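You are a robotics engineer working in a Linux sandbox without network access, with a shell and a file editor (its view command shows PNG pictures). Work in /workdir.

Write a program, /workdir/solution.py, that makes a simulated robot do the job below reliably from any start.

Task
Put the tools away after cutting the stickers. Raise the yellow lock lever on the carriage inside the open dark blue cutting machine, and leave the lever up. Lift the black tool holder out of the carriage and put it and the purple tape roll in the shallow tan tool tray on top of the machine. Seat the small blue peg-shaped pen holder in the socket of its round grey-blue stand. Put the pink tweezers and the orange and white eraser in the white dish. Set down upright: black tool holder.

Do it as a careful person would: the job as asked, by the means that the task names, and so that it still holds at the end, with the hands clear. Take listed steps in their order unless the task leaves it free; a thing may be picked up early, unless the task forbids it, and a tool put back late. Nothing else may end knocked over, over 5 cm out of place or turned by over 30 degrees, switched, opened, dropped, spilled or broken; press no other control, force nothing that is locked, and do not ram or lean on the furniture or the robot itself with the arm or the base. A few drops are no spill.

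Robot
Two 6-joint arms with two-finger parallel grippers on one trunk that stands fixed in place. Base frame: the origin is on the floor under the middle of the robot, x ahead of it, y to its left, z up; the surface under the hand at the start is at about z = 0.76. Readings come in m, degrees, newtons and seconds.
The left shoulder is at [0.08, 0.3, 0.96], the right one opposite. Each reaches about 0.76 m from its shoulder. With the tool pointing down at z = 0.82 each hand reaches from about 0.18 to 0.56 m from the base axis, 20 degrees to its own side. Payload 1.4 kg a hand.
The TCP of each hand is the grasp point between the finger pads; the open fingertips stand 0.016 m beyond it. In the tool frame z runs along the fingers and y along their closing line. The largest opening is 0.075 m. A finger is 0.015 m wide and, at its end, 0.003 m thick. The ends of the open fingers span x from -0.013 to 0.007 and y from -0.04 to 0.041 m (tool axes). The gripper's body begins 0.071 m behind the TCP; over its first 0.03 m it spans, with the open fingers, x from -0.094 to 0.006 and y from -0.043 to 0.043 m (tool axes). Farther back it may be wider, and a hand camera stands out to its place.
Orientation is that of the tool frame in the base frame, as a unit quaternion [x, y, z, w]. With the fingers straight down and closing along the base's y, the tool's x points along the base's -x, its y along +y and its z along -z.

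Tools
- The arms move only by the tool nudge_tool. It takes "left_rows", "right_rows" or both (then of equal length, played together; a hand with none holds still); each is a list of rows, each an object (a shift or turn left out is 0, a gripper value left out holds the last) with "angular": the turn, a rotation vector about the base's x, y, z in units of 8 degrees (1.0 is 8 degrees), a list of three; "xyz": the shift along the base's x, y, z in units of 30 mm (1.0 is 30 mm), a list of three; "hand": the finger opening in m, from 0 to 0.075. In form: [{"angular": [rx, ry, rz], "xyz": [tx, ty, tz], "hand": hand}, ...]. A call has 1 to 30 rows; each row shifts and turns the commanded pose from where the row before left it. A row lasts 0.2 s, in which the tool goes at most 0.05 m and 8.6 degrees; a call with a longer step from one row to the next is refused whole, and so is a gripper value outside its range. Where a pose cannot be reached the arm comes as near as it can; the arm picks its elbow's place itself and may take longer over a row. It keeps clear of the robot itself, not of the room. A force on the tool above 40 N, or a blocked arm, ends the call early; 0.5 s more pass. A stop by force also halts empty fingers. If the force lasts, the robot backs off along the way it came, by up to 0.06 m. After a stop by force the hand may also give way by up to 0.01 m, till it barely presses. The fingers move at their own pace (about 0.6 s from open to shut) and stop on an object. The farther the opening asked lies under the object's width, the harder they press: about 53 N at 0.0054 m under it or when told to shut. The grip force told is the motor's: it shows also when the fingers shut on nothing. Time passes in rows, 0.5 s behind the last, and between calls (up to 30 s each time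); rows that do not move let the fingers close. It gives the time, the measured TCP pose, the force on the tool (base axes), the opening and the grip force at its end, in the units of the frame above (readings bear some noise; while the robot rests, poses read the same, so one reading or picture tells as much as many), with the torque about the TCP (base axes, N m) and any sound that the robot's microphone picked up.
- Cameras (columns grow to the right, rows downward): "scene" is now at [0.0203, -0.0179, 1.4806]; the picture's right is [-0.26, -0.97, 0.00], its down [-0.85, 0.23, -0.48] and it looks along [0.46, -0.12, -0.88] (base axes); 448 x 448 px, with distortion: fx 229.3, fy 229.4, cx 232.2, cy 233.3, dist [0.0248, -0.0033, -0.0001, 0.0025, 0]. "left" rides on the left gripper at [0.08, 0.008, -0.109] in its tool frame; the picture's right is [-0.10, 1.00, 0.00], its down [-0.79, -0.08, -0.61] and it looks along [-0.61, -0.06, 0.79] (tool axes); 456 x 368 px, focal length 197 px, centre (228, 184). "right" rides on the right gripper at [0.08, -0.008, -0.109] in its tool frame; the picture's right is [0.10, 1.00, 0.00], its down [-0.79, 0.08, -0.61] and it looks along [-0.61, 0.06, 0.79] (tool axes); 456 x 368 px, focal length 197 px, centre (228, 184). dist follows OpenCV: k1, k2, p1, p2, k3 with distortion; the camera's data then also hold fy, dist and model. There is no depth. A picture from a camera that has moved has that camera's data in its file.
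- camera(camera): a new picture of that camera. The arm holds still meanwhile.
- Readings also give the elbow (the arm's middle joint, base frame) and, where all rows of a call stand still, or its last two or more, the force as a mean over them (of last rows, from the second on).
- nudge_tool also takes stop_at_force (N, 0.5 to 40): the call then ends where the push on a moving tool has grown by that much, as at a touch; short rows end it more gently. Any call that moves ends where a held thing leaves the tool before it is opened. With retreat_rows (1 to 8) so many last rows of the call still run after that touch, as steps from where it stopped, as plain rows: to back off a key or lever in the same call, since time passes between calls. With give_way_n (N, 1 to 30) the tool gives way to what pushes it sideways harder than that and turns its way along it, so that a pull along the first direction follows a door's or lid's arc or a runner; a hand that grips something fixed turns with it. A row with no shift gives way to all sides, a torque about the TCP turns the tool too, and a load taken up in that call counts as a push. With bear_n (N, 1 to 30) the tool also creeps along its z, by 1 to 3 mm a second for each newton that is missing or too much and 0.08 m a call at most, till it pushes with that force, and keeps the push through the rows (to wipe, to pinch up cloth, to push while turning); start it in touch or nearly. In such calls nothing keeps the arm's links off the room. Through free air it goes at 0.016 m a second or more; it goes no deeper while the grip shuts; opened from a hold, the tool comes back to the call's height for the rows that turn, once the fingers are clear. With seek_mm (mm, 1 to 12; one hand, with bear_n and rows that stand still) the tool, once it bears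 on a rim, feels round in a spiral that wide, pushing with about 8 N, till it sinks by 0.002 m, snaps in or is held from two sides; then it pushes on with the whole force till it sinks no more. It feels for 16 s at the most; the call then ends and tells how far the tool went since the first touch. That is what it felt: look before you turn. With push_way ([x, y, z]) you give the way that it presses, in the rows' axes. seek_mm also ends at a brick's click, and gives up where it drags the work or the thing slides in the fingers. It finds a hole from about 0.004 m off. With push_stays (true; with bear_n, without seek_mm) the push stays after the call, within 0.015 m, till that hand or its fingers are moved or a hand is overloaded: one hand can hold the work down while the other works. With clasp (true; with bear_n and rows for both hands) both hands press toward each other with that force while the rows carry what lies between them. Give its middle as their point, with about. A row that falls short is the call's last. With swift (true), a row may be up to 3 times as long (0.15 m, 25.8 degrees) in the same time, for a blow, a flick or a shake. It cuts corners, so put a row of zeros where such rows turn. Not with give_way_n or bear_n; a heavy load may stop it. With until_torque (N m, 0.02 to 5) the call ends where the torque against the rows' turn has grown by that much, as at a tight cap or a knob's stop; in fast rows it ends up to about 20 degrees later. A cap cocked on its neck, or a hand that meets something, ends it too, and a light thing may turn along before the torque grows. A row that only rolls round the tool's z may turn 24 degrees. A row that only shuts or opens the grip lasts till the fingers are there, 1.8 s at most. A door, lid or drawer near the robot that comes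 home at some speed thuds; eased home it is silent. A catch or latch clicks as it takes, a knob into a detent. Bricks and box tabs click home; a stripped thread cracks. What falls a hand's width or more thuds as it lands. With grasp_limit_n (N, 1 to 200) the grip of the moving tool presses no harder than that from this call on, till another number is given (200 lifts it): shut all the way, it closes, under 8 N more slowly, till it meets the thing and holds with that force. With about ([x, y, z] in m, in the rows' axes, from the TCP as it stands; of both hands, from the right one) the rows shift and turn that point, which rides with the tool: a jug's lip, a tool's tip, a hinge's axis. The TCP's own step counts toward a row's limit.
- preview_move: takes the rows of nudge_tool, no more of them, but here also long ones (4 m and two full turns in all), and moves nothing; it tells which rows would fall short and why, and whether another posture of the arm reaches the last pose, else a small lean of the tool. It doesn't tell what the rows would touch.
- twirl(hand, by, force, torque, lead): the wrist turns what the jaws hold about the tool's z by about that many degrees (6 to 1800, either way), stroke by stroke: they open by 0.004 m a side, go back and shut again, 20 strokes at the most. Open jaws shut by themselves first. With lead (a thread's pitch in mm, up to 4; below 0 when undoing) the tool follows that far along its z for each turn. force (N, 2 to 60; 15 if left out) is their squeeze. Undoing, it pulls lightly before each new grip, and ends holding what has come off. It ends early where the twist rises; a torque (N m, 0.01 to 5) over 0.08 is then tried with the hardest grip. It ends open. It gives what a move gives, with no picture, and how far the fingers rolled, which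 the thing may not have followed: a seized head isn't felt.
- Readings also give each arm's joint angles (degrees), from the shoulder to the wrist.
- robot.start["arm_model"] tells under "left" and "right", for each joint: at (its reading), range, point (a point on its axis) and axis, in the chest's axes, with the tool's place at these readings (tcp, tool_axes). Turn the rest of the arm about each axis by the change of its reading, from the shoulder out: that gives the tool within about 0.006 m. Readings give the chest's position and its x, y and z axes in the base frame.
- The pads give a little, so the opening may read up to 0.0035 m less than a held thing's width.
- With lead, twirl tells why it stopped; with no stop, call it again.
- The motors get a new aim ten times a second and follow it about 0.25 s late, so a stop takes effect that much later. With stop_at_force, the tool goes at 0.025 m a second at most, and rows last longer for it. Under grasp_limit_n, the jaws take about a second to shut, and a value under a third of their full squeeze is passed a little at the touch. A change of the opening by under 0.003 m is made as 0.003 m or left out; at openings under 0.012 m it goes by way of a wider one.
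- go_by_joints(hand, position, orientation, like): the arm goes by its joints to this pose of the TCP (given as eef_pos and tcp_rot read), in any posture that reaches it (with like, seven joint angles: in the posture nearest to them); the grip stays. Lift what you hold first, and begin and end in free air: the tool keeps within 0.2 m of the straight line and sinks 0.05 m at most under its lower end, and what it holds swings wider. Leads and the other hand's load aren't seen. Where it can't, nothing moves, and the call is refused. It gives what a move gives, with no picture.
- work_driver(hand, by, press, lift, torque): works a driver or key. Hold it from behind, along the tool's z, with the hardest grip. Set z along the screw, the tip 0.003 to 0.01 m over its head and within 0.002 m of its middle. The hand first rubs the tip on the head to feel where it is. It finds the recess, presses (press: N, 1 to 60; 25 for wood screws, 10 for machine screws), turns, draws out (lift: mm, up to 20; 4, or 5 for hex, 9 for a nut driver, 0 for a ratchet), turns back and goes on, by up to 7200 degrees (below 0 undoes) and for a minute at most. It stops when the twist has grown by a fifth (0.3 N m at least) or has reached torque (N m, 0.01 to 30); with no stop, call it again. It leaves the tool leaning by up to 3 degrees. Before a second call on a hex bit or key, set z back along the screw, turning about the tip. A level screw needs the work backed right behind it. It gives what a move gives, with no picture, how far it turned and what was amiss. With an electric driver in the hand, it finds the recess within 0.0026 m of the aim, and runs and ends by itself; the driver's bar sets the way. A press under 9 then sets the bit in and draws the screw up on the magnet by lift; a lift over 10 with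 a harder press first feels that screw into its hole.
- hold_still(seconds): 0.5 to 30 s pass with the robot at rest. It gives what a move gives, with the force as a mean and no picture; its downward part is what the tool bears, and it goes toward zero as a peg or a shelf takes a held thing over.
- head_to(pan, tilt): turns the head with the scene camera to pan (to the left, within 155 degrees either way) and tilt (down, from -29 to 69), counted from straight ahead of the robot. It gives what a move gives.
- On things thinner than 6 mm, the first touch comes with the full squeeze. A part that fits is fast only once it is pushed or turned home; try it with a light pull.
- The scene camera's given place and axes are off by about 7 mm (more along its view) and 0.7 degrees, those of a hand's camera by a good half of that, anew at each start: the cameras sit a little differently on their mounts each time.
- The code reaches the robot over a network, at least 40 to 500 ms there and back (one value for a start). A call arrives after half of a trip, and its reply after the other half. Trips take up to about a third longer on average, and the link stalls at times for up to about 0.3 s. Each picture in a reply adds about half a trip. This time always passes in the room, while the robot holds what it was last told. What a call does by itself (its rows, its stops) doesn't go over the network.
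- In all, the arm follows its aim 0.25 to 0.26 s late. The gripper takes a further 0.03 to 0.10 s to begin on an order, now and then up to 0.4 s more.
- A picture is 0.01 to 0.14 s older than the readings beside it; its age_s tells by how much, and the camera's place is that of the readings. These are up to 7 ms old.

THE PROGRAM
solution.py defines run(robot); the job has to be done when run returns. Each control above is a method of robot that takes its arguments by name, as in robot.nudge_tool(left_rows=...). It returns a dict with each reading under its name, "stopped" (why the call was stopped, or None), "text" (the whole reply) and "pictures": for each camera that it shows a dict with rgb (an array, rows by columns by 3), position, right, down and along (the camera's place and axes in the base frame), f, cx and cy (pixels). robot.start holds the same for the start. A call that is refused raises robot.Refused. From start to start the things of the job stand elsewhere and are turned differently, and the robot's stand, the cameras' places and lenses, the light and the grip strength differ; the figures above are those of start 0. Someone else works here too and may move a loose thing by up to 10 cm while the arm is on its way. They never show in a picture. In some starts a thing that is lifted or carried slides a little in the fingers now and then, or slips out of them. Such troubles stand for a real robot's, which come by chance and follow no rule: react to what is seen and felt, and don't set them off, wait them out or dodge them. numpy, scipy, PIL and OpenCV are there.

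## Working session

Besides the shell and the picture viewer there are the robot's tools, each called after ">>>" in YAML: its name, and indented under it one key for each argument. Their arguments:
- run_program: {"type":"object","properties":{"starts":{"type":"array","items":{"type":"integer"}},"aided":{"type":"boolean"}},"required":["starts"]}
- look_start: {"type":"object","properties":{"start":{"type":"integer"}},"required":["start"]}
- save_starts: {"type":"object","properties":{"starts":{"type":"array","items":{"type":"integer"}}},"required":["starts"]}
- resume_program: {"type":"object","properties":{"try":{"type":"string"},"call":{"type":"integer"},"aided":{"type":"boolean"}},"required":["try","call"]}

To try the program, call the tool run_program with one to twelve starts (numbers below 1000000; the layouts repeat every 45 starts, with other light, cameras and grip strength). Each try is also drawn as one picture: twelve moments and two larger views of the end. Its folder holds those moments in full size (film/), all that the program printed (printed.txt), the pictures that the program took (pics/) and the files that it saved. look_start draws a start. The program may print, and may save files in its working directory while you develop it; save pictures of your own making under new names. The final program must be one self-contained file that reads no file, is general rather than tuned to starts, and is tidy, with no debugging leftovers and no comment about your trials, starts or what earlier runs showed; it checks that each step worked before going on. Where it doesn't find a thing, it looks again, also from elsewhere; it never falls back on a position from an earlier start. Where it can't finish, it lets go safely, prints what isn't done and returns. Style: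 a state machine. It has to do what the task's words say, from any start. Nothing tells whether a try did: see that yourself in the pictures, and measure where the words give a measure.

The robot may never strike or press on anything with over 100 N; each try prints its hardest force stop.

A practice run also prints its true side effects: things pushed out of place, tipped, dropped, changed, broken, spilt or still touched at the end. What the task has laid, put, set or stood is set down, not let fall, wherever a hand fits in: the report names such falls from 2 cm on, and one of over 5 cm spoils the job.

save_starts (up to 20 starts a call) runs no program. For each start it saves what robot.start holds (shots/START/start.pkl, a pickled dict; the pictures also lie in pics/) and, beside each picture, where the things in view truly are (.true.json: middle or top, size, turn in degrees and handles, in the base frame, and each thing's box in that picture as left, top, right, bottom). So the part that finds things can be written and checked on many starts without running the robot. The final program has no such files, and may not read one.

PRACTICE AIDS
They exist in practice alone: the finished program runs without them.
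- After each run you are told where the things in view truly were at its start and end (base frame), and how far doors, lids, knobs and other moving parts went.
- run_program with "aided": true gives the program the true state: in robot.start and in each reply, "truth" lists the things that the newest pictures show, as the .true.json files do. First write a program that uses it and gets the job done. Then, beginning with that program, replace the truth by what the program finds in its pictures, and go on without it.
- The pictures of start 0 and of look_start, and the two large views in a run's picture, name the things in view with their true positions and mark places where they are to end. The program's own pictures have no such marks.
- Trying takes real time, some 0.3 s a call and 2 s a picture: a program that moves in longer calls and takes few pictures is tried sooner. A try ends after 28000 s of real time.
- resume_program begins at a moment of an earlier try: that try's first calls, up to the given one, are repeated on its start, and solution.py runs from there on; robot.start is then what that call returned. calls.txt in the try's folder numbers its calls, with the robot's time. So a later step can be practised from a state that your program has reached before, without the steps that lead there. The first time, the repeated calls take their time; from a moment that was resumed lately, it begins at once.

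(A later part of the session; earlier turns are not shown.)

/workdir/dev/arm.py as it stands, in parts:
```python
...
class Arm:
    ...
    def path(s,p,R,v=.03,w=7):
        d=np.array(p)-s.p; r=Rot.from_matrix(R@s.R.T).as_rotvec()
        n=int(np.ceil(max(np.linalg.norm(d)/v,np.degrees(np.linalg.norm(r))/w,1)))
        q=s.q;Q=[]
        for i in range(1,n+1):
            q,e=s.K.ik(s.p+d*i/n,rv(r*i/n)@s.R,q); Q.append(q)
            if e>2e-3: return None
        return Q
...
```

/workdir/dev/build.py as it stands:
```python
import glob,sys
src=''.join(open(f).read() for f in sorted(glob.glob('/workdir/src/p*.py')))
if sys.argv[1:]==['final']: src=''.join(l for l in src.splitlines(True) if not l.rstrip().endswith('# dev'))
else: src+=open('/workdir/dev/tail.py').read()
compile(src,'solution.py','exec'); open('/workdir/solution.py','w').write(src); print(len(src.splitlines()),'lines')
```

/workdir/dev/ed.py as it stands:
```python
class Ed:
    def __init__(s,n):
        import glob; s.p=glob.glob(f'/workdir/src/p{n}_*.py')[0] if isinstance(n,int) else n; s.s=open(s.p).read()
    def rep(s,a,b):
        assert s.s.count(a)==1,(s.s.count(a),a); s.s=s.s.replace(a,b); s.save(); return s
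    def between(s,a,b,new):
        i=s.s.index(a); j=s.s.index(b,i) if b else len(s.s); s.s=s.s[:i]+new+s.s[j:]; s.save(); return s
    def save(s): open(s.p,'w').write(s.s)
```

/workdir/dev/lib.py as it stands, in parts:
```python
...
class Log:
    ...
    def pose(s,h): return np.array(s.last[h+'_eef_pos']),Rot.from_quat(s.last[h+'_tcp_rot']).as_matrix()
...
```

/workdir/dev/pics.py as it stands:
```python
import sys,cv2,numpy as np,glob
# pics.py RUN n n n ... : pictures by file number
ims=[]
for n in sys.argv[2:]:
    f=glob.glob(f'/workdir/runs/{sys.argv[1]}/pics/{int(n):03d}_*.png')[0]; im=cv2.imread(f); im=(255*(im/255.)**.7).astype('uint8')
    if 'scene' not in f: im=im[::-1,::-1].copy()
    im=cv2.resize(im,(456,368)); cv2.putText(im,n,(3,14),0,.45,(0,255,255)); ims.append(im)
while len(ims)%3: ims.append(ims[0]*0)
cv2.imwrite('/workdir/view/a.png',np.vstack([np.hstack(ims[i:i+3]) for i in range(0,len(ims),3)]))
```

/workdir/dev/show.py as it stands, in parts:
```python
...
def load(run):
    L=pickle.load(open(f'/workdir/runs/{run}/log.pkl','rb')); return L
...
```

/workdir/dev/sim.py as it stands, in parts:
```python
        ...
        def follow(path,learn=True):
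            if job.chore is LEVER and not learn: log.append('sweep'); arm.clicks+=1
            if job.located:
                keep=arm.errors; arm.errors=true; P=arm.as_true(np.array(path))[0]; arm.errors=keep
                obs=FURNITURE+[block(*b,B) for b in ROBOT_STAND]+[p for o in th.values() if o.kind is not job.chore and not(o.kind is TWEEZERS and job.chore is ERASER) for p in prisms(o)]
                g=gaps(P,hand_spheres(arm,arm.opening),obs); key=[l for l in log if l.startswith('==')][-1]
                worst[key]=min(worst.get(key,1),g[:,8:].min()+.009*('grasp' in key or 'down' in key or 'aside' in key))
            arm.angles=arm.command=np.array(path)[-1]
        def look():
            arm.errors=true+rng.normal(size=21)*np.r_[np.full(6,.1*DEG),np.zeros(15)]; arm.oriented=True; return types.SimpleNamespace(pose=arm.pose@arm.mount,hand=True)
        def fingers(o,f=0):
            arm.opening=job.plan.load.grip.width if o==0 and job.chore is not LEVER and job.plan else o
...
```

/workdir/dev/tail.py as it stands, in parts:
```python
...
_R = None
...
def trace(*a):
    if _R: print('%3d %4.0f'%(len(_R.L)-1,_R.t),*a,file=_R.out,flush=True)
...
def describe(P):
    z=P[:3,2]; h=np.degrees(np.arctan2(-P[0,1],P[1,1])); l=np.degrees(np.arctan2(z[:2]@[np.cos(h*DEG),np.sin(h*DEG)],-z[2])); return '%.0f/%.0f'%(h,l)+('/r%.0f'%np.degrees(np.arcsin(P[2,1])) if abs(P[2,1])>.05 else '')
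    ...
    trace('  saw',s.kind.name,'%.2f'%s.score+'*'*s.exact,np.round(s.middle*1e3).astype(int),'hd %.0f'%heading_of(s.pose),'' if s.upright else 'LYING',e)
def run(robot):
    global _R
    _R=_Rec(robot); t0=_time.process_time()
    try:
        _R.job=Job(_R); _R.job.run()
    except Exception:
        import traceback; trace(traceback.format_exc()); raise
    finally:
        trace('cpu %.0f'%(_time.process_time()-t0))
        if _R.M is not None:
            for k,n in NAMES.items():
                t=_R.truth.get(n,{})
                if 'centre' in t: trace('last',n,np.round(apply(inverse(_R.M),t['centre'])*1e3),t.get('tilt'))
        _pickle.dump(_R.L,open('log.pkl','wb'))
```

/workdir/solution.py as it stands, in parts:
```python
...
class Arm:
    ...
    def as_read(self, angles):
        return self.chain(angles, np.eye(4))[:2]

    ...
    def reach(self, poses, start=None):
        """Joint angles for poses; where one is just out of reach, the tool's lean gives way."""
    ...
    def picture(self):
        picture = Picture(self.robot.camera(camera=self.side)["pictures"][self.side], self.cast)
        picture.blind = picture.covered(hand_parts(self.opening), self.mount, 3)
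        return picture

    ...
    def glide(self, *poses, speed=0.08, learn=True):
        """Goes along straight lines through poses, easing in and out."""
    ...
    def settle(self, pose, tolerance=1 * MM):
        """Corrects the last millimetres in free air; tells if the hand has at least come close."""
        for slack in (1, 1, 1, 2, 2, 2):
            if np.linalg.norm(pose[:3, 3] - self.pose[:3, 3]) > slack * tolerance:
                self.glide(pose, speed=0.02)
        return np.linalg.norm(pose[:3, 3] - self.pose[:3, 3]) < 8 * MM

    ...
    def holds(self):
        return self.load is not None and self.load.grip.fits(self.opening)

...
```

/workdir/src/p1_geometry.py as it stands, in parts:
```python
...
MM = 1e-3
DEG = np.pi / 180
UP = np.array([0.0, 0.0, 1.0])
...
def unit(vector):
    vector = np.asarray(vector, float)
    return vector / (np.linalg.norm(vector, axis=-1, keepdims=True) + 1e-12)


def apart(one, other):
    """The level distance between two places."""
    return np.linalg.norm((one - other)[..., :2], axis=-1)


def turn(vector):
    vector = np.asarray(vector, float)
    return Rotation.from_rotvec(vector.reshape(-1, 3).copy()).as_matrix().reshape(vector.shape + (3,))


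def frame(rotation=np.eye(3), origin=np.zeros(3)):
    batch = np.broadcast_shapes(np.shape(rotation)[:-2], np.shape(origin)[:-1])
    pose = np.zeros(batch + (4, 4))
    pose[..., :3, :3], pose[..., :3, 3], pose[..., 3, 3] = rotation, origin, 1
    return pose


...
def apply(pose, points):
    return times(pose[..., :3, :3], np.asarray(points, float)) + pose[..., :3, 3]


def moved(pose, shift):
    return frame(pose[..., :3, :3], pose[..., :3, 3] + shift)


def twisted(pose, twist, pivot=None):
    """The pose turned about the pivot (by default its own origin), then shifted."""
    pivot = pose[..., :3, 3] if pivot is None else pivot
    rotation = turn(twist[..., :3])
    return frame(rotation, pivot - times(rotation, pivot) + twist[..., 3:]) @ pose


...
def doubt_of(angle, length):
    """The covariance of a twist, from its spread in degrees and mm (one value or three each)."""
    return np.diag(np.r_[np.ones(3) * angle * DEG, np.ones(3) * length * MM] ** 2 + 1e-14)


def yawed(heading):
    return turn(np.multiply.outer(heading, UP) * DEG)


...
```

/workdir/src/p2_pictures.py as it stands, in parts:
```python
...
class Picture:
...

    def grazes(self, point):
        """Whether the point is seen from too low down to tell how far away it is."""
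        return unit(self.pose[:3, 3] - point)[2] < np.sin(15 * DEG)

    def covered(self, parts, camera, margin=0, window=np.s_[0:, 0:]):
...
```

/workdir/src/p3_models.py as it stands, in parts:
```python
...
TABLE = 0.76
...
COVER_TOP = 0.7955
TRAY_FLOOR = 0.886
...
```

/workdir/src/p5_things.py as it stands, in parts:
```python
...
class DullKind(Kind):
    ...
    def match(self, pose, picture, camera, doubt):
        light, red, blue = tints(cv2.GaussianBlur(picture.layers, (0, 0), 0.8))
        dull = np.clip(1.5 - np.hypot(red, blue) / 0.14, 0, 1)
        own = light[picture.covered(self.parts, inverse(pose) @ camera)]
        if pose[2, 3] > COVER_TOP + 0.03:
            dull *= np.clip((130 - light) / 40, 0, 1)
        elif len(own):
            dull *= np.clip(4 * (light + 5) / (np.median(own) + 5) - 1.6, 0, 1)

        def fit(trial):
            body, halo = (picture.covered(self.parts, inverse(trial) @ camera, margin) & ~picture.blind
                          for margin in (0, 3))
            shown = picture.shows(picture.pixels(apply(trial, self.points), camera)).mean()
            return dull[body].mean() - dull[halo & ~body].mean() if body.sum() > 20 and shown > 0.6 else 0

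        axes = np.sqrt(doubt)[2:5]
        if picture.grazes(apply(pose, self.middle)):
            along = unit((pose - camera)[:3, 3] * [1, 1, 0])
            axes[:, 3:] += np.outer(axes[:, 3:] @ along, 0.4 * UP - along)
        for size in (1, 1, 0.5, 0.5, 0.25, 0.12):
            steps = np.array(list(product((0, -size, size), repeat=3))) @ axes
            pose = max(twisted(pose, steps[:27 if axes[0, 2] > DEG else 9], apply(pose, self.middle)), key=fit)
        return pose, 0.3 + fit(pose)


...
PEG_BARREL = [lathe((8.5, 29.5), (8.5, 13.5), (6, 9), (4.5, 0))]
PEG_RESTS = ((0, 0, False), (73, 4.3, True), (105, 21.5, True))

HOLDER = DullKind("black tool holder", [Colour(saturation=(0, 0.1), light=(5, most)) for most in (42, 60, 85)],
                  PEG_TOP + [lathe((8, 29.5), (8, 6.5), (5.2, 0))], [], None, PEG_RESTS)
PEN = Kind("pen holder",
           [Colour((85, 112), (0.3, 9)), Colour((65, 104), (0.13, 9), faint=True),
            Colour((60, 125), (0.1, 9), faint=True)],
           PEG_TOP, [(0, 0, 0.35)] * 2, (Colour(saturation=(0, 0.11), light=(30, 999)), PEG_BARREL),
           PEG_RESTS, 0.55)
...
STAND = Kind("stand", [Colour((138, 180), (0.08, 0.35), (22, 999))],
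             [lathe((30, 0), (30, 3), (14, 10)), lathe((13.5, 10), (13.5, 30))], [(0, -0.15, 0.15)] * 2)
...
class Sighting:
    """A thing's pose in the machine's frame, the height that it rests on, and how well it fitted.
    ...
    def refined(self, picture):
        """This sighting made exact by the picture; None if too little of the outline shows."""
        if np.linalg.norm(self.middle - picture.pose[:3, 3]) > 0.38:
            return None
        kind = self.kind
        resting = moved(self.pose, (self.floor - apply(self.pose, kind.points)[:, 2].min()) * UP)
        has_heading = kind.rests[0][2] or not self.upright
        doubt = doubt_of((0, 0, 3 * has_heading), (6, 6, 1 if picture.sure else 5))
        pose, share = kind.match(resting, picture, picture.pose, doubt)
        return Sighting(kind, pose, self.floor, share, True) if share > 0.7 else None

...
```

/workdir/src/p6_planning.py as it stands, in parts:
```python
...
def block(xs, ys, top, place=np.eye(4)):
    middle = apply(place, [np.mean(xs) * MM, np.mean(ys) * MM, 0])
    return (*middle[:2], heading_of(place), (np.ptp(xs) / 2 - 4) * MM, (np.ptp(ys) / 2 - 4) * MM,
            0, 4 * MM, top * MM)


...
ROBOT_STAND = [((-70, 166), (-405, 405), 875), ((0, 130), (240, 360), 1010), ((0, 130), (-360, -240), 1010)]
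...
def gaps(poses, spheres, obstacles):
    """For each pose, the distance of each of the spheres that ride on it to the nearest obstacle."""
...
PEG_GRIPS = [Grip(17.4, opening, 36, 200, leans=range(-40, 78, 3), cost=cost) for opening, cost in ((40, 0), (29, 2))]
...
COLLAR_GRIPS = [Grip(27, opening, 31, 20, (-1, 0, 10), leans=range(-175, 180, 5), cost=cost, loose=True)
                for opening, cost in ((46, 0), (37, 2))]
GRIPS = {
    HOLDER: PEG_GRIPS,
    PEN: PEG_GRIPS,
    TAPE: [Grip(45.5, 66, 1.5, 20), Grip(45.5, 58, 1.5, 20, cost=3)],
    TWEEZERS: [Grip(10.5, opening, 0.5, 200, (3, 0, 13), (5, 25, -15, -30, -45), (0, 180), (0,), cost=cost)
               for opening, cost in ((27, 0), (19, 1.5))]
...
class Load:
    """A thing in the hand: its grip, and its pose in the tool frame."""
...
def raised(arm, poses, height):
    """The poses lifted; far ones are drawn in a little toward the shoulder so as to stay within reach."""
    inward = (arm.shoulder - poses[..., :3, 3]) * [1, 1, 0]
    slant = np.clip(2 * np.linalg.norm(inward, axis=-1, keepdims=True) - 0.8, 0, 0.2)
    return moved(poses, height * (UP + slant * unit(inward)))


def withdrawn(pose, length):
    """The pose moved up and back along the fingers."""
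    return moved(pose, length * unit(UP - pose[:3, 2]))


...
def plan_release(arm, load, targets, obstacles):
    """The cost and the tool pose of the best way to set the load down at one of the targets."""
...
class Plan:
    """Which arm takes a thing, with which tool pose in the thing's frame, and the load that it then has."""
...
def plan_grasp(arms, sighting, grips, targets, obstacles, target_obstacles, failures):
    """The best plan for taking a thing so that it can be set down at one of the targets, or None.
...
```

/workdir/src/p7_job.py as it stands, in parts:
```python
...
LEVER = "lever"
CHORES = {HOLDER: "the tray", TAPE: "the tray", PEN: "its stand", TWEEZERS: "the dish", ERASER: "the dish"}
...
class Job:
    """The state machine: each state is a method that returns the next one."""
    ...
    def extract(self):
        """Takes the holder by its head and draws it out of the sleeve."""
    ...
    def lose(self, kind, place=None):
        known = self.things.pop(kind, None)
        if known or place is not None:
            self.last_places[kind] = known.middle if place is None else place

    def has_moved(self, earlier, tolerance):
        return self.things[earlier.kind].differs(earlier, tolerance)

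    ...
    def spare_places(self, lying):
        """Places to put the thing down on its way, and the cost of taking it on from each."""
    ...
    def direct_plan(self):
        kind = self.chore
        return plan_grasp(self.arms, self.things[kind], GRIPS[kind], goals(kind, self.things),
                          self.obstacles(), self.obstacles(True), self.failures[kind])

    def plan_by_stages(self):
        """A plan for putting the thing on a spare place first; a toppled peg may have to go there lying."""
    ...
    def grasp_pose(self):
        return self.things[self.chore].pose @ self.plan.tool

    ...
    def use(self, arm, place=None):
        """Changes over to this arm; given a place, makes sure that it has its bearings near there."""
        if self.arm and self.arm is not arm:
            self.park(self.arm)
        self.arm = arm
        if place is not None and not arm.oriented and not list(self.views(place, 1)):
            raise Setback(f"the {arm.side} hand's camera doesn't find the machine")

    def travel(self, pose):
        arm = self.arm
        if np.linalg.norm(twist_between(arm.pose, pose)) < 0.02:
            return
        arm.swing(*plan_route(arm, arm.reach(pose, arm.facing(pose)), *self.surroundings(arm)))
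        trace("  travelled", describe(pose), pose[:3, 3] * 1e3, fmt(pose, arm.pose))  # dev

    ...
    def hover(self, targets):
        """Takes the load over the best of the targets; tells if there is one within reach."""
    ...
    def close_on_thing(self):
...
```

```bash
cd /workdir && cat > /tmp/e3.py <<'E'
import sys; sys.path.insert(0,'dev')
from ed import Ed
e=Ed(6)
e.rep('''    return poses @ frame(turn([0, 76 * DEG, 0]), [-0.025, 0, 0.006]) if lying else poses
''','''    if lying:
        poses = poses[:, None] @ frame(turn([0, 76 * DEG, 0]), [-0.025, 0, 0.006]) @ frame(yawed([0, 180]))
    return poses.reshape(-1, 4, 4)
''')
e.rep("(skew % 180 == 0)","(skew == 0)")
e.rep('''def withdrawn(pose, length):
    """The pose moved up and back along the fingers."""
    return moved(pose, length * unit(UP - pose[:3, 2]))
''','''def withdrawn(poses, length):
    """The poses moved up and back along the fingers."""
    return moved(poses, length * unit(UP - poses[..., :3, 2]))
''')
e.rep('''        allowed = gaps(arm.as_read(angles)[0], spheres, [block(*ROBOT_STAND[0])]).min(1) > 0
''','''        allowed = np.minimum(gaps(arm.as_read(angles)[0], spheres, [block(*ROBOT_STAND[0])]),
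                             gaps(withdrawn(poses, 0.05), spheres, obstacles)).min(1) > 0
''')
e.rep('''    def __init__(self, arm, tool, load):
        self.arm, self.tool, self.load = arm, tool, load
''','''    def __init__(self, arm, tool, load, cost):
        self.arm, self.tool, self.load, self.cost = arm, tool, load, cost
''')
e.between("        options += [(costs[i], Plan(","def onward_costs",'''        options += [Plan(arm, grip.tools[i], Load(sighting.kind, grip, grip.holds[i]), costs[i])
                    for i in np.nonzero(costs < np.inf)[0]]
    least, best, tried = np.inf, None, set()
    for plan in sorted(options, key=lambda option: option.cost):
        key = (plan.arm, plan.load.grip, *np.round(plan.load.pose[:3, 2], 2))
        if key not in tried and plan.cost + 1 < least:
            tried.add(key)
            plan.cost += plan_release(plan.arm, plan.load, targets, target_obstacles)[0]
            if plan.cost < least:
                least, best = plan.cost, plan
    return best


''')
e=Ed(4)
e.rep('''    def reach(self, poses, start=None):
        """Joint angles for poses; where one is just out of reach, the tool's lean gives way."""''','''    def reach(self, poses, start=None, slack=1):
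        """Joint angles for poses; where one is just out of reach, the tool's lean gives way."""''')
e.rep("if abs(miss[..., :3]).max() > 12 * DEG or abs(miss[..., 3:]).max() > 4 * MM:","if abs(miss[..., :3]).max() > slack * 12 * DEG or abs(miss[..., 3:]).max() > slack * 4 * MM:")
e.rep("    def glide(self, *poses, speed=0.08, learn=True):","    def glide(self, *poses, speed=0.08, learn=True, slack=1):")
e.rep("        self.follow(self.reach(twisted(corners[leg], steps[leg] * (place - leg)[:, None])), learn)\n",'''        self.follow(self.reach(twisted(corners[leg], steps[leg] * (place - leg)[:, None]), slack=slack), learn)

    def retreat(self, pose, speed):
        """Goes toward a pose in free air as straight as the joints allow."""
        self.glide(pose, speed=speed, learn=False, slack=5)
''')
e=Ed(7)
e.rep("arm.glide(raised(arm, arm.pose, 0.05), speed=0.04, learn=False)","arm.retreat(raised(arm, arm.pose, 0.05), 0.04)")
e.rep("arm.glide(raised(arm, arm.pose, 0.045), speed=0.04, learn=False)","arm.retreat(raised(arm, arm.pose, 0.045), 0.04)")
e.rep("arm.glide(raised(arm, arm.pose, 0.025), speed=0.03, learn=False)","arm.retreat(raised(arm, arm.pose, 0.025), 0.03)")
e.rep("arm.glide(withdrawn(arm.pose, 0.035), speed=0.03, learn=False)","arm.retreat(withdrawn(arm.pose, 0.035), 0.03)")
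e.rep('''        arm.glide(withdrawn(arm.pose, 0.02), speed=0.03, learn=False)
        arm.glide(withdrawn(arm.pose, 0.03), speed=0.06)
''','''        arm.retreat(withdrawn(arm.pose, 0.02), 0.03)
        arm.retreat(withdrawn(arm.pose, 0.03), 0.06)
''')
e.rep("self.plan = self.direct_plan() or self.plan_by_stages()","self.plan = self.best_plan()")
e.between("    def plan_by_stages(self):","    def grasp_pose",'''    def best_plan(self):
        """The direct plan, or one by way of a spare place; a toppled peg goes there lying."""
        thing, obstacles = self.things[self.chore], self.obstacles()
        plans = [self.direct_plan()]
        if plans[0] is None or not thing.upright and plans[0].cost > AWKWARD:
            plans.append(plan_grasp(self.arms, thing, GRIPS[self.chore] if thing.upright else COLLAR_GRIPS,
                                    self.spare_places(not thing.upright), obstacles, obstacles,
                                    self.failures[self.chore]))
        trace("costs", [plan and round(float(plan.cost), 1) for plan in plans])  # dev
        return min(filter(None, plans), key=lambda plan: plan.cost, default=None)

''')
e.rep("MOST_SETBACKS = 45\n","MOST_SETBACKS = 45\nAWKWARD = 8\n")
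e.rep('''trace("plan", self.plan.arm.side, describe(self.grasp_pose()))''','''trace("plan", self.plan.arm.side, "%.0f:" % self.plan.cost + describe(self.grasp_pose()))''')
e.rep('''            if self.plan is None or self.has_moved(planned, 0.015):
''','''            if self.plan is None or self.has_moved(planned, 0.015) or not planned.upright:
''')
E
python /tmp/e3.py; export OMP_NUM_THREADS=1; (V=1 timeout 560 python dev/sim.py 4 $(seq 0 29) > /tmp/a.txt 2>&1 &  V=1 timeout 560 python dev/sim.py 4 $(seq 30 59) > /tmp/b.txt 2>&1; wait); cat /tmp/a.txt /tmp/b.txt | sed 's/ aside . stretch 0//; s/pen  //g' | cut -c1-200
```

```text
0 [-194.  272.] hd -44 T76 OK 7s l 3:-44/24 40/23 z772 l 2:40/-26 -30/50 z789  
1 [-125.  392.] hd -170 T104 OK 7s l 4:10/39 -40/11 z772 l 2:-40/45 70/-31 z789  
2 [-247.  308.] hd -150 T104 OK 10s r 4:30/39 -20/11 z772 r 2:-20/36 -120/-40 z789  
3 [-309.  275.] hd -48 T76 OK 2s l 3:-45/-23/r10 -19/53 z789  
4 [-297.  324.] hd -64 T76 OK 2s l 2:-61/-26/r10 -30/50 z789  
5 [-288.  353.] hd 105 T104 OK 8s l 4:-75/34 -40/6 z772 l 2:-40/45 70/-31 z789  
6 [-136.  368.] hd -149 T76 OK 1s l 2:31/45 80/-31 z789  
7 [-288.  266.] hd 60 T76 OK 2s l 3:57/-26/r-10 -30/50 z789  
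8 [-216.  363.] hd 177 T104 OK 7s l 4:-3/34 -40/6 z772 l 2:-40/42 80/-34 z789  
9 [-338.  195.] hd -73 T76 OK 2s l 3:-73/-29 -69/47 z789  
10 [-294.  169.] hd 61 T104 OK 10s l 4:61/-9 40/19 z772 l 2:38/-26/r-10 0/50 z789  
11 [-260.  277.] hd 1 T76 OK 2s l 3:-1/-20/r-10 -69/56 z789  
12 [-291.  230.] hd 68 T104 OK 8s l 5:70/-9/r-10 -59/19 z772 l 2:-58/-23/r10 -19/53 z789  
13 [-252.  299.] hd -43 T76 OK 1s l 4:-43/-14 -10/61 z789  
14 [-275.  355.] hd -73 T76 OK 2s l 2:-71/-26/r10 -30/50 z789  
15 [-347.  149.] hd -61 T76 OK 2s r 3:-56/-26/r19 29/50 z789  
16 [-292.  349.] hd 162 T76 OK 7s l 3:-18/21 -40/21 z772 l 2:-40/45 70/-31 z789  
17 [-215.  300.] hd -114 T104 OK 10s l 5:66/14 -60/-13 z772 l 2:-60/45 70/-31 z789  
18 [-348.  250.] hd -16 T104 OK 7s l 4:-16/-4 40/23 z772 l 2:38/-26/r-10 -30/50 z789  
19 [-220.  263.] hd 45 T104 OK 7s l 5:48/-4/r-10 -59/23 z772 l 2:-58/-23/r10 -30/52 z789  
20 [-198.  299.] hd -154 T76 OK 1s l 2:26/42 89/-34 z789  
21 [-348.  112.] hd -8 T104 OK 7s l 4:-8/-9 40/19 z772 l 3:38/-26/r-10 40/50 z789  
22 [-157.  332.] hd 34 T76 OK 6s l 5:34/24 -59/23 z772 l 2:-58/-23/r10 -19/53 z789  
23 [-317.  126.] hd -137 T104 OK 10s l 4:43/24 -40/-3 z772 l 2:-40/45 70/-31 z789  
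24 [-273.  303.] hd -70 T76 OK 2s l 3:-67/-20/r10 -19/56 z789  
25 [-175.  274.] hd -129 T104 OK 7s l 5:49/19/r-10 19/-9 z772 l 2:20/36 -100/-40 z789  
26 [-299.  113.] hd 164 T76 OK 2s l 3:164/-26 -30/50 z789  
27 [-357.   79.] hd 17 T76 OK 2s l 3:12/-23/r-19 -30/52 z789  
28 [-348.   62.] hd -116 T76 OK 2s r 4:64/36 170/-40 z789  
29 [-228.  357.] hd 27 T104 OK 8s l 5:27/-9 40/19 z772 l 2:38/-26/r-10 0/50 z789  
30 [-138.  353.] hd 145 T76 OK 1s l 2:-35/45 70/-31 z789  
31 [-357.  219.] hd 61 T76 OK 1s l 3:59/-23/r-10 -30/52 z789  
32 [-326.  146.] hd -78 T76 OK 2s l 3:-76/-23/r10 -30/52 z789  
33 [-304.  336.] hd -144 T76 OK 1s l 4:31/37/r19 -130/-40 z789  
34 [-142.  378.] hd -135 T76 OK 1s l 4:45/36 -100/-40 z789  
35 [-214.  282.] hd -166 T104 OK 7s l 4:14/39 -40/11 z772 l 2:-40/42 80/-34 z789  
36 [-348.  141.] hd -12 T76 OK 2s l 3:-15/-17/r-10 9/59 z789  
37 [-332.  282.] hd 32 T76 OK 1s l 2:30/-23/r-10 -30/52 z789  
38 [-337.  233.] hd -83 T104 OK 9s l 4:-83/-4 40/23 z772 l 2:38/-26/r-10 -19/50 z789  
39 [-250.  253.] hd -166 T76 OK 2s r 7:-171/-23/r-19 29/53 z789  
40 [-321.  145.] hd 153 T104 OK 8s l 4:-27/14 -60/-13 z772 l 2:-60/45 70/-31 z789  
41 [-285.  341.] hd -164 T104 OK 8s l 4:16/34 -40/6 z772 l 2:-40/42 80/-34 z789  
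42 [-333.   84.] hd -162 T104 OK 7s l 5:20/9/r10 -60/-19 z772 l 2:-60/45 70/-31 z789  
43 [-334.  145.] hd 18 T76 OK 2s l 3:15/-17/r-10 29/59 z789  
44 [-298.  310.] hd -173 T104 OK 7s l 4:7/19 -40/-9 z772 l 2:-40/45 70/-31 z789  
45 [-216.  368.] hd -79 T76 OK 2s l 2:-76/-23/r10 -30/52 z789  
46 [-105.  362.] hd 155 T76 OK 1s l 2:-25/45 70/-31 z789  
47 [-263.  229.] hd 43 T76 OK 2s l 4:-139/36/r10 160/-40 z789  
48 [-295.  176.] hd 60 T76 OK 2s l 2:58/-26/r-10 -19/50 z789  
49 [-352.  336.] hd -112 T104 OK 11s l 6:-112/-14 40/13 z772 l 2:38/-26/r-10 -30/50 z789  
50 [-292.  401.] hd -31 T104 OK 8s l 4:-31/6 -59/33 z772 l 2:-58/-23/r10 -19/53 z789  
51 [-176.  338.] hd -102 T76 OK 1s l 4:78/36 -100/-40 z789  
52 [-275.  249.] hd 9 T104 OK 8s l 4:9/6 -59/33 z772 l 2:-58/-23/r10 -30/52 z789  
53 [-111.  286.] hd -95 T104 OK 8s l 6:-97/11/r10 -59/38 z772 l 2:-58/-23/r10 -30/52 z789  
54 [-304.  242.] hd 123 T76 OK 1s l 2:-54/36/r-10 -100/-40 z789  
55 [-278.  217.] hd 58 T104 OK 10s l 4:58/-9 40/19 z772 l 2:38/-26/r-10 0/50 z789  
56 [-312.  271.] hd 16 T104 OK 7s l 4:16/-9 40/19 z772 l 2:38/-29/r-10 -30/46 z789  
57 [-271.  237.] hd 142 T104 OK 7s l 4:-38/39 -40/11 z772 l 2:-40/42 89/-34 z789  
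58 [-249.  348.] hd -17 T104 OK 7s l 4:-17/11 -59/38 z772 l 2:-58/-23/r10 -30/52 z789  
59 [-252.  273.] hd -37 T76 OK 1s l 5:-37/-14 -10/61 z789  
```

```bash
cd /workdir && grep -h "last \(contour\|pen\)" runs/02*/out.txt | awk '$NF>20' | cut -c9- | sort | uniq | head -20; cat > /tmp/e4.py <<'E'
import sys; sys.path.insert(0,'dev')
from ed import Ed
e=Ed(2)
e.rep('''    def grazes(self, point):
        """Whether the point is seen from too low down to tell how far away it is."""
        return unit(self.pose[:3, 3] - point)[2] < np.sin(15 * DEG)
''','''    def grazes(self, point, angle=15):
        """Whether the point is seen from too low down to tell how far away it is."""
        return unit(self.pose[:3, 3] - point)[2] < np.sin(angle * DEG)
''')
e=Ed(5)
e.rep('''        axes = np.sqrt(doubt)[2:5]
        if picture.grazes(apply(pose, self.middle)):
            along = unit((pose - camera)[:3, 3] * [1, 1, 0])
            axes[:, 3:] += np.outer(axes[:, 3:] @ along, 0.4 * UP - along)
''','''        variances, directions = np.linalg.eigh(doubt[3:, 3:])
        axes = np.r_[np.sqrt(doubt[2:3]), np.c_[np.zeros((2, 3)), (directions * np.sqrt(variances)).T[1:]]]
''')
e.rep('''        doubt = doubt_of((0, 0, 3 * has_heading), (6, 6, 1 if picture.sure else 5))
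''','''        low = picture.grazes(self.middle, 26 if self.exact else 15)
        doubt = doubt_of((0, 0, 3 * has_heading), (0.7, 6, 2.4) if low else (6, 6, 1 if picture.sure else 5))
        along = yawed(np.arctan2(*(self.middle - picture.pose[:3, 3])[1::-1]) / DEG)
        doubt[3:, 3:] = along @ doubt[3:, 3:] @ along.T
''')
e.rep("PEG_RESTS = ((0, 0, False), (73, 4.3, True), (105, 21.5, True))","PEG_RESTS = ((0, 0, False), (75, 5.4, True), (104, 20.8, True))")
e=Ed(6)
e.rep("frame(turn([0, 76 * DEG, 0]), [-0.025, 0, 0.006])","frame(turn([0, tilt * DEG, 0]), [-0.025, 0, height * MM])")
e.rep("""    if lying:
        poses = poses[:, None]""","""    if lying:
        tilt, height, _ = kind.rests[1]
        poses = poses[:, None]""")
e=Ed('dev/tail.py')
e.rep("        _R.job=Job(_R); _R.job.run()\n","""        _R.job=Job(_R)
        import json,os
        F=json.load(open('/workdir/dev/faults.json'))
        if 'drill' in F: drill(_R.job,*F['drill'])
        else: _R.job.run()
""")
e.rep("def run(robot):\n    global","""def drill(job,name,count,seed=0):
    import os
    kind=[k for k in CHORES if k.name==name][0]; rng=np.random.default_rng(int(os.getcwd().split('start')[-1].split('/')[0])+seed)
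    real=job.choose; left=[count]; home=[]
    if kind is not HOLDER: job.done={LEVER,*CHORES}-{kind}
    def topple():
        job.chore=kind; job.done.discard(kind); job.tries.clear(); job.failures.clear(); left[0]-=1; th=job.things[kind]
        for _ in range(300):
            if kind is HOLDER:
                p=np.array([(-.03,rng.uniform(-.05,.1),.792),(rng.uniform(-.19,-.07),rng.uniform(-.05,.2),COVER_TOP),(rng.uniform(-.19,-.07),rng.uniform(-.05,.2),COVER_TOP),(.07,rng.uniform(.03,.17),TRAY_FLOOR)][rng.integers(4)]); break
            p=(home[0]+yawed(rng.uniform(0,360))@[rng.uniform(.02,.09),0,0])*[1,1,0]+TABLE*UP
            if -.335<p[0] and (p[0]<-.24 or abs(p[1])>.27+.038*(p[0]>-.1)) and all(apart(p,o.middle)>.045+o.kind.radius for o in job.things.values() if o.kind is not kind): break
        plan=None
        while plan is None:
            T=frame(turn(yawed(rng.uniform(0,360))@[rng.uniform(18,30)*DEG,0,0]),p+rng.uniform(.008,.025)*UP)@frame(yawed(np.arange(0,360,10)))
            plan=plan_grasp(job.arms,th,PEG_GRIPS,(T,np.zeros(36)),job.obstacles(),job.obstacles(),[])
        job.plan=plan; job.use(plan.arm,th.middle); job.travel(raised(job.arm,job.grasp_pose(),.06)); job.arm.look()
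        if th.in_sleeve: job.extract()
        else:
            job.arm.fingers(.04); job.arm.glide(job.grasp_pose(),speed=.04); job.arm.look(); job.arm.settle(job.grasp_pose()); job.close_on_thing(); job.arm.glide(moved(job.arm.pose,.045*UP),speed=.03)
        job.hover((T,np.zeros(36))); job.arm.glide(job.release,speed=.04); job.arm.load=None; job.arm.fingers(.06); job.arm.retreat(withdrawn(job.arm.pose,.05),.06)
        trace('INJECT topple',p*1e3); job.lose(kind,p)
        return job.survey
    def choose():
        if kind in job.things and not home: home.append(job.things[kind].middle)
        if kind is HOLDER:
            job.done|=set(CHORES)-{kind}
            if LEVER not in job.done: return real()
        if left[0] and kind in job.things and (kind in job.done or left[0]==count and job.things[kind].upright):
            if kind is PEN and kind in job.done:
                s=job.things[STAND].pose[:3,3]; job.things[PEN]=Sighting(PEN,frame(origin=s+4*MM*UP),TABLE+4*MM,1,True)
            return topple
        return real()
    job.choose=choose; job.run()
def run(robot):
    global""")
E
python /tmp/e4.py; echo '{"drill":["pen holder",4]}' > dev/faults.json; python dev/build.py
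```

```text
 last contour holder [ 73.  57. 898.] 77
 last contour holder [ 86. 172. 899.] 83
 last contour holder [ 88. 158. 899.] 81
 last contour holder [-51.  -2. 793.] 31
 last pen holder [-340.  149.  774.] 104
2135 lines
```

>>> run_program:
  starts: [1,25,12,34]
  aided: true

```text
start 1: the program ran to its end; ended at 835 s after 349 calls; force stops 0; side effects: none; picture: runs/031_start1/film.png
truly, at the start (base frame, m): washi tape middle [0.502, 0.254, 0.767], turned 180.0 degrees; plotter tool tray top [0.753, 0.1, 0.886], turned -90.0 degrees; holder lock lever middle [0.678, -0.004, 0.84], turned to 0.0 degrees (shut 0.0, open 75.0); contour holder middle [0.679, 0.01, 0.829], turned -90.0 degrees; pen holder middle [0.506, 0.341, 0.785], turned 30.0 degrees; holder stand top [0.44, 0.1, 0.764], turned -90.0 degrees; craft tweezers middle [0.36, -0.187, 0.761], turned -96.0 degrees; sorting dish middle [0.513, -0.33, 0.781], turned 79.0 degrees; eraser middle [0.351, -0.307, 0.766], turned -121.0 degrees; tweezer leg middle [0.361, -0.18, 0.765], turned to -0.0 degrees (shut 0.0, open 3.0); holder stand middle [0.44, 0.1, 0.775], turned -90.0 degrees; plotter front cover middle [0.546, 0.0, 0.783], turned to 119.6 degrees (shut 0.0, open 120.0); notebook cover middle [0.712, -0.458, 0.772], turned to -0.0 degrees (shut 0.0, open 180.0); feed key middle [0.721, -0.098, 0.91], slid to -0.0 (shut 0.0, open 0.002); data lead connector middle [0.657, 0.564, 0.764], turned 117.0 degrees; plotter control panel middle [0.753, -0.126, 0.911], turned to 12.0 degrees (shut 12.0, open 62.0)
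truly, at the end (base frame, m): washi tape middle [0.413, 0.273, 0.767], turned 179.0 degrees; plotter tool tray top [0.753, 0.1, 0.886], turned -90.0 degrees; holder lock lever middle [0.678, -0.004, 0.84], turned to 0.0 degrees (shut 0.0, open 75.0); contour holder middle [0.679, 0.01, 0.829], turned -90.0 degrees; pen holder middle [0.438, 0.098, 0.789], turned 91.0 degrees; holder stand top [0.438, 0.099, 0.764], turned -86.0 degrees; craft tweezers middle [0.36, -0.187, 0.761], turned -96.0 degrees; sorting dish middle [0.513, -0.33, 0.781], turned 79.0 degrees; eraser middle [0.351, -0.307, 0.766], turned -121.0 degrees
truly, parts that move: holder lock lever turns from 0 (shut) to 75 (open) degrees: 0 at the start, 0 to 0 on the way, 0 at the end; tweezer leg turns from 0 (shut) to 3 (open) degrees: -0 at the start, -0 to -0 on the way, -0 at the end; plotter front cover turns from 0 (shut) to 120 (open) degrees: 119.6 at the start, 119.6 to 119.6 on the way, 119.6 at the end; notebook cover turns from 0 (shut) to 180 (open) degrees: -0 at the start, -0 to -0 on the way, -0 at the end; feed key slides from 0 (shut) to 2 (open) mm: -0 at the start, -0 to -0 on the way, -0 at the end; plotter control panel turns from 12 (shut) to 62 (open) degrees: 12 at the start, 12 to 12 on the way, 12 at the end; plotter carriage slides from -52 (shut) to 252 (open) mm: 90 at the start, 90 to 90 on the way, 90 at the end; home key slides from 0 (shut) to 2 (open) mm: -0 at the start, -0 to -0 on the way, -0 at the end
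Setback: can't pin down the place of the pen holder

start 25: the program ran to its end; ended at 801 s after 395 calls; force stops 0; side effects: none; picture: runs/031_start25/film.png
truly, at the start (base frame, m): washi tape middle [0.117, 0.67, 0.767], turned -44.0 degrees; holder lock lever middle [0.553, 0.547, 0.84], turned to 0.0 degrees (shut 0.0, open 75.0); contour holder middle [0.544, 0.558, 0.829], turned -45.0 degrees; pen holder middle [0.193, 0.596, 0.785], turned 50.0 degrees; holder stand top [0.311, 0.453, 0.764], turned -45.0 degrees; craft tweezers middle [0.485, 0.152, 0.761], turned 89.0 degrees; sorting dish middle [0.69, 0.156, 0.781], turned -42.0 degrees; eraser middle [0.656, 0.008, 0.766], turned -102.0 degrees; plotter front cover middle [0.457, 0.457, 0.783], turned to 119.6 degrees (shut 0.0, open 120.0); holder stand middle [0.311, 0.453, 0.775], turned -45.0 degrees; tweezer leg middle [0.485, 0.145, 0.765], turned to -0.0 degrees (shut 0.0, open 3.0); plotter carriage middle [0.56, 0.573, 0.837], slid to 0.09 (shut -0.052, open 0.252); feed key middle [0.65, 0.511, 0.91], slid to -0.0 (shut 0.0, open 0.002); start key middle [0.68, 0.481, 0.91], slid to -0.0 (shut 0.0, open 0.002); home key middle [0.71, 0.452, 0.91], slid to -0.0 (shut 0.0, open 0.002); craft plotter middle [0.574, 0.574, 0.829], turned -45.0 degrees
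truly, at the end (base frame, m): plotter tool tray top [0.532, 0.674, 0.886], turned -45.0 degrees; holder lock lever middle [0.553, 0.547, 0.84], turned to 0.0 degrees (shut 0.0, open 75.0); contour holder middle [0.544, 0.558, 0.829], turned -45.0 degrees; pen holder middle [0.316, 0.452, 0.789], turned -111.0 degrees; holder stand top [0.316, 0.452, 0.764], turned -41.0 degrees; craft tweezers middle [0.485, 0.152, 0.761], turned 89.0 degrees; sorting dish middle [0.69, 0.156, 0.781], turned -42.0 degrees; eraser middle [0.656, 0.008, 0.766], turned -102.0 degrees; holder stand middle [0.316, 0.452, 0.775], turned -41.0 degrees
truly, parts that move: holder lock lever turns from 0 (shut) to 75 (open) degrees: 0 at the start, 0 to 0 on the way, 0 at the end; plotter front cover turns from 0 (shut) to 120 (open) degrees: 119.6 at the start, 119.6 to 119.6 on the way, 119.6 at the end; tweezer leg turns from 0 (shut) to 3 (open) degrees: -0 at the start, -0 to -0 on the way, -0 at the end; plotter carriage slides from -52 (shut) to 252 (open) mm: 90 at the start, 90 to 90 on the way, 90 at the end; feed key slides from 0 (shut) to 2 (open) mm: -0 at the start, -0 to -0 on the way, -0 at the end; start key slides from 0 (shut) to 2 (open) mm: -0 at the start, -0 to -0 on the way, -0 at the end; home key slides from 0 (shut) to 2 (open) mm: -0 at the start, -0 to -0 on the way, -0 at the end; plotter control panel turns from 12 (shut) to 62 (open) degrees: 12 at the start, 12 to 12 on the way, 12 at the end
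Setback: the fingers did not get the pen holder
Setback: the fingers did not get the pen holder
Setback: someone has moved the pen holder
Setback: the fingers did not get the pen holder

start 12: the program ran to its end; ended at 687 s after 296 calls; force stops 0; side effects: none; picture: runs/031_start12/film.png
truly, at the start (base frame, m): washi tape middle [0.553, 0.5, 0.767], turned -46.0 degrees; plotter tool tray top [0.803, 0.15, 0.886], turned -90.0 degrees; holder lock lever middle [0.728, 0.046, 0.84], turned to 0.0 degrees (shut 0.0, open 75.0); contour holder middle [0.729, 0.06, 0.829], turned -90.0 degrees; pen holder middle [0.416, 0.201, 0.785], turned -162.0 degrees; holder stand top [0.49, 0.15, 0.764], turned -90.0 degrees; craft tweezers middle [0.457, -0.084, 0.761], turned 103.0 degrees; sorting dish middle [0.49, -0.385, 0.781], turned 164.0 degrees; eraser middle [0.468, -0.243, 0.766], turned -47.0 degrees; holder stand middle [0.49, 0.15, 0.775], turned -90.0 degrees; tweezer leg middle [0.459, -0.092, 0.765], turned to -0.0 degrees (shut 0.0, open 3.0); plotter front cover middle [0.596, 0.05, 0.783], turned to 119.6 degrees (shut 0.0, open 120.0); notebook cover middle [0.762, -0.408, 0.772], turned to -0.0 degrees (shut 0.0, open 180.0); flowered notebook middle [0.762, -0.408, 0.765], turned -104.0 degrees; plotter carriage middle [0.751, 0.059, 0.837], slid to 0.09 (shut -0.052, open 0.252)
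truly, at the end (base frame, m): washi tape middle [0.553, 0.5, 0.767], turned -46.0 degrees; plotter tool tray top [0.803, 0.15, 0.886], turned -90.0 degrees; contour holder middle [0.729, 0.06, 0.829], turned -90.0 degrees; pen holder middle [0.485, 0.15, 0.789], turned -165.0 degrees; holder stand top [0.484, 0.15, 0.764], turned -88.0 degrees; craft tweezers middle [0.457, -0.084, 0.761], turned 103.0 degrees; sorting dish middle [0.49, -0.385, 0.781], turned 164.0 degrees; eraser middle [0.468, -0.243, 0.766], turned -47.0 degrees
truly, parts that move: holder lock lever turns from 0 (shut) to 75 (open) degrees: 0 at the start, 0 to 0 on the way, 0 at the end; tweezer leg turns from 0 (shut) to 3 (open) degrees: -0 at the start, -0 to -0 on the way, -0 at the end; plotter front cover turns from 0 (shut) to 120 (open) degrees: 119.6 at the start, 119.6 to 119.6 on the way, 119.6 at the end; notebook cover turns from 0 (shut) to 180 (open) degrees: -0 at the start, -0 to -0 on the way, -0 at the end; plotter carriage slides from -52 (shut) to 252 (open) mm: 90 at the start, 90 to 90 on the way, 90 at the end; plotter control panel turns from 12 (shut) to 62 (open) degrees: 12 at the start, 12 to 12 on the way, 12 at the end

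start 34: the program ran to its end; ended at 369 s after 144 calls; force stops 0; side effects: none; picture: runs/031_start34/film.png
truly, at the start (base frame, m): washi tape middle [0.397, 0.551, 0.767], turned 11.0 degrees; plotter tool tray top [0.603, 0.25, 0.886], turned -90.0 degrees; contour holder middle [0.529, 0.16, 0.829], turned -90.0 degrees; pen holder middle [0.308, 0.48, 0.785], turned 101.0 degrees; holder stand top [0.29, 0.25, 0.764], turned -90.0 degrees; sorting dish middle [0.307, -0.137, 0.781], turned -165.0 degrees; eraser middle [0.232, -0.255, 0.766], turned -31.0 degrees; notebook cover middle [0.562, -0.308, 0.772], turned to -0.0 degrees (shut 0.0, open 180.0); flowered notebook middle [0.562, -0.308, 0.765], turned -104.0 degrees; small parcel middle [0.52, -0.57, 0.78], turned -85.0 degrees; data lead connector middle [0.507, 0.714, 0.764], turned 117.0 degrees; home key middle [0.571, -0.032, 0.91], slid to -0.0 (shut 0.0, open 0.002); data lead middle [0.585, 0.619, 0.763]; holder stand middle [0.29, 0.25, 0.775], turned -90.0 degrees; data lead connector middle [0.585, 0.708, 0.764], turned 134.0 degrees; plotter control panel middle [0.603, 0.024, 0.911], turned to 12.0 degrees (shut 12.0, open 62.0)
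truly, at the end (base frame, m): washi tape middle [0.397, 0.551, 0.767], turned 11.0 degrees; plotter tool tray top [0.603, 0.25, 0.886], turned -90.0 degrees; contour holder middle [0.529, 0.16, 0.829], turned -90.0 degrees; pen holder middle [0.361, 0.393, 0.786], turned -124.0 degrees; holder stand top [0.289, 0.249, 0.764], turned -90.0 degrees; sorting dish middle [0.307, -0.137, 0.781], turned -165.0 degrees; eraser middle [0.232, -0.255, 0.766], turned -31.0 degrees; small parcel middle [0.52, -0.57, 0.78], turned -85.0 degrees
truly, parts that move: notebook cover turns from 0 (shut) to 180 (open) degrees: -0 at the start, -0 to -0 on the way, -0 at the end; home key slides from 0 (shut) to 2 (open) mm: -0 at the start, -0 to -0 on the way, -0 at the end; plotter control panel turns from 12 (shut) to 62 (open) degrees: 12 at the start, 12 to 12 on the way, 12 at the end; plotter carriage slides from -52 (shut) to 252 (open) mm: 90 at the start, 90 to 90 on the way, 90 at the end; plotter front cover turns from 0 (shut) to 120 (open) degrees: 119.6 at the start, 119.6 to 119.6 on the way, 119.6 at the end; power key slides from 0 (shut) to 2 (open) mm: -0 at the start, -0 to -0 on the way, -0 at the end; holder lock lever turns from 0 (shut) to 75 (open) degrees: 0 at the start, 0 to 0 on the way, 0 at the end; tweezer leg turns from 0 (shut) to 3 (open) degrees: -0 at the start, -0 to -0 on the way, -0 at the end
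Setback: the fingers did not get the pen holder
Setback: there is no way to take the pen holder
Setback: there is no way to take the pen holder
Setback: can't pin down the place of the pen holder
Setback: there is no way to take the pen holder
Setback: there is no way to take the pen holder
Setback: there is no way to take the pen holder
Setback: there is no way to take the pen holder
Setback: there is no way to take the pen holder
Not done: putting the pen holder in its stand.
```

```bash
cd /workdir && cat > dev/g.sh <<'E'
# usage: g.sh RUN name : compact story of one thing
grep -h "saw $2\|plan \|SETBACK\|INJECT\|closed\|load err\|== seat\|== put_aside\|not seen $2\|SLIDE\|== hunt\|== drag" /workdir/runs/$1/out.txt | sed "s/$2//; s/  */ /g; s/^ //; s/\[ /[/g; s/LYING/L/; s/tilt est//; s/ saw//" | cut -d' ' -f1,3- | sed 's/closed \([0-9.]*\).*/closed \1/' | awk -v a=${3:-0} -v b=${4:-9999} '$1>=a&&$1<=b' | cut -c1-75
E
bash dev/g.sh 031_start25 "pen holder" | paste - - | column -t -s$'\t'
```

```text
bash: column: command not found
```

```bash
cd /workdir && bash dev/g.sh 031_start34 "pen holder" | paste - - | column -t -s$'\t'; python dev/pics.py 031_start34 $(ls runs/031_start34/pics | grep "left.png" | cut -c1-3 | sed -n '5,13p' | tr '\n' ' ')
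```

```text
bash: column: command not found
```

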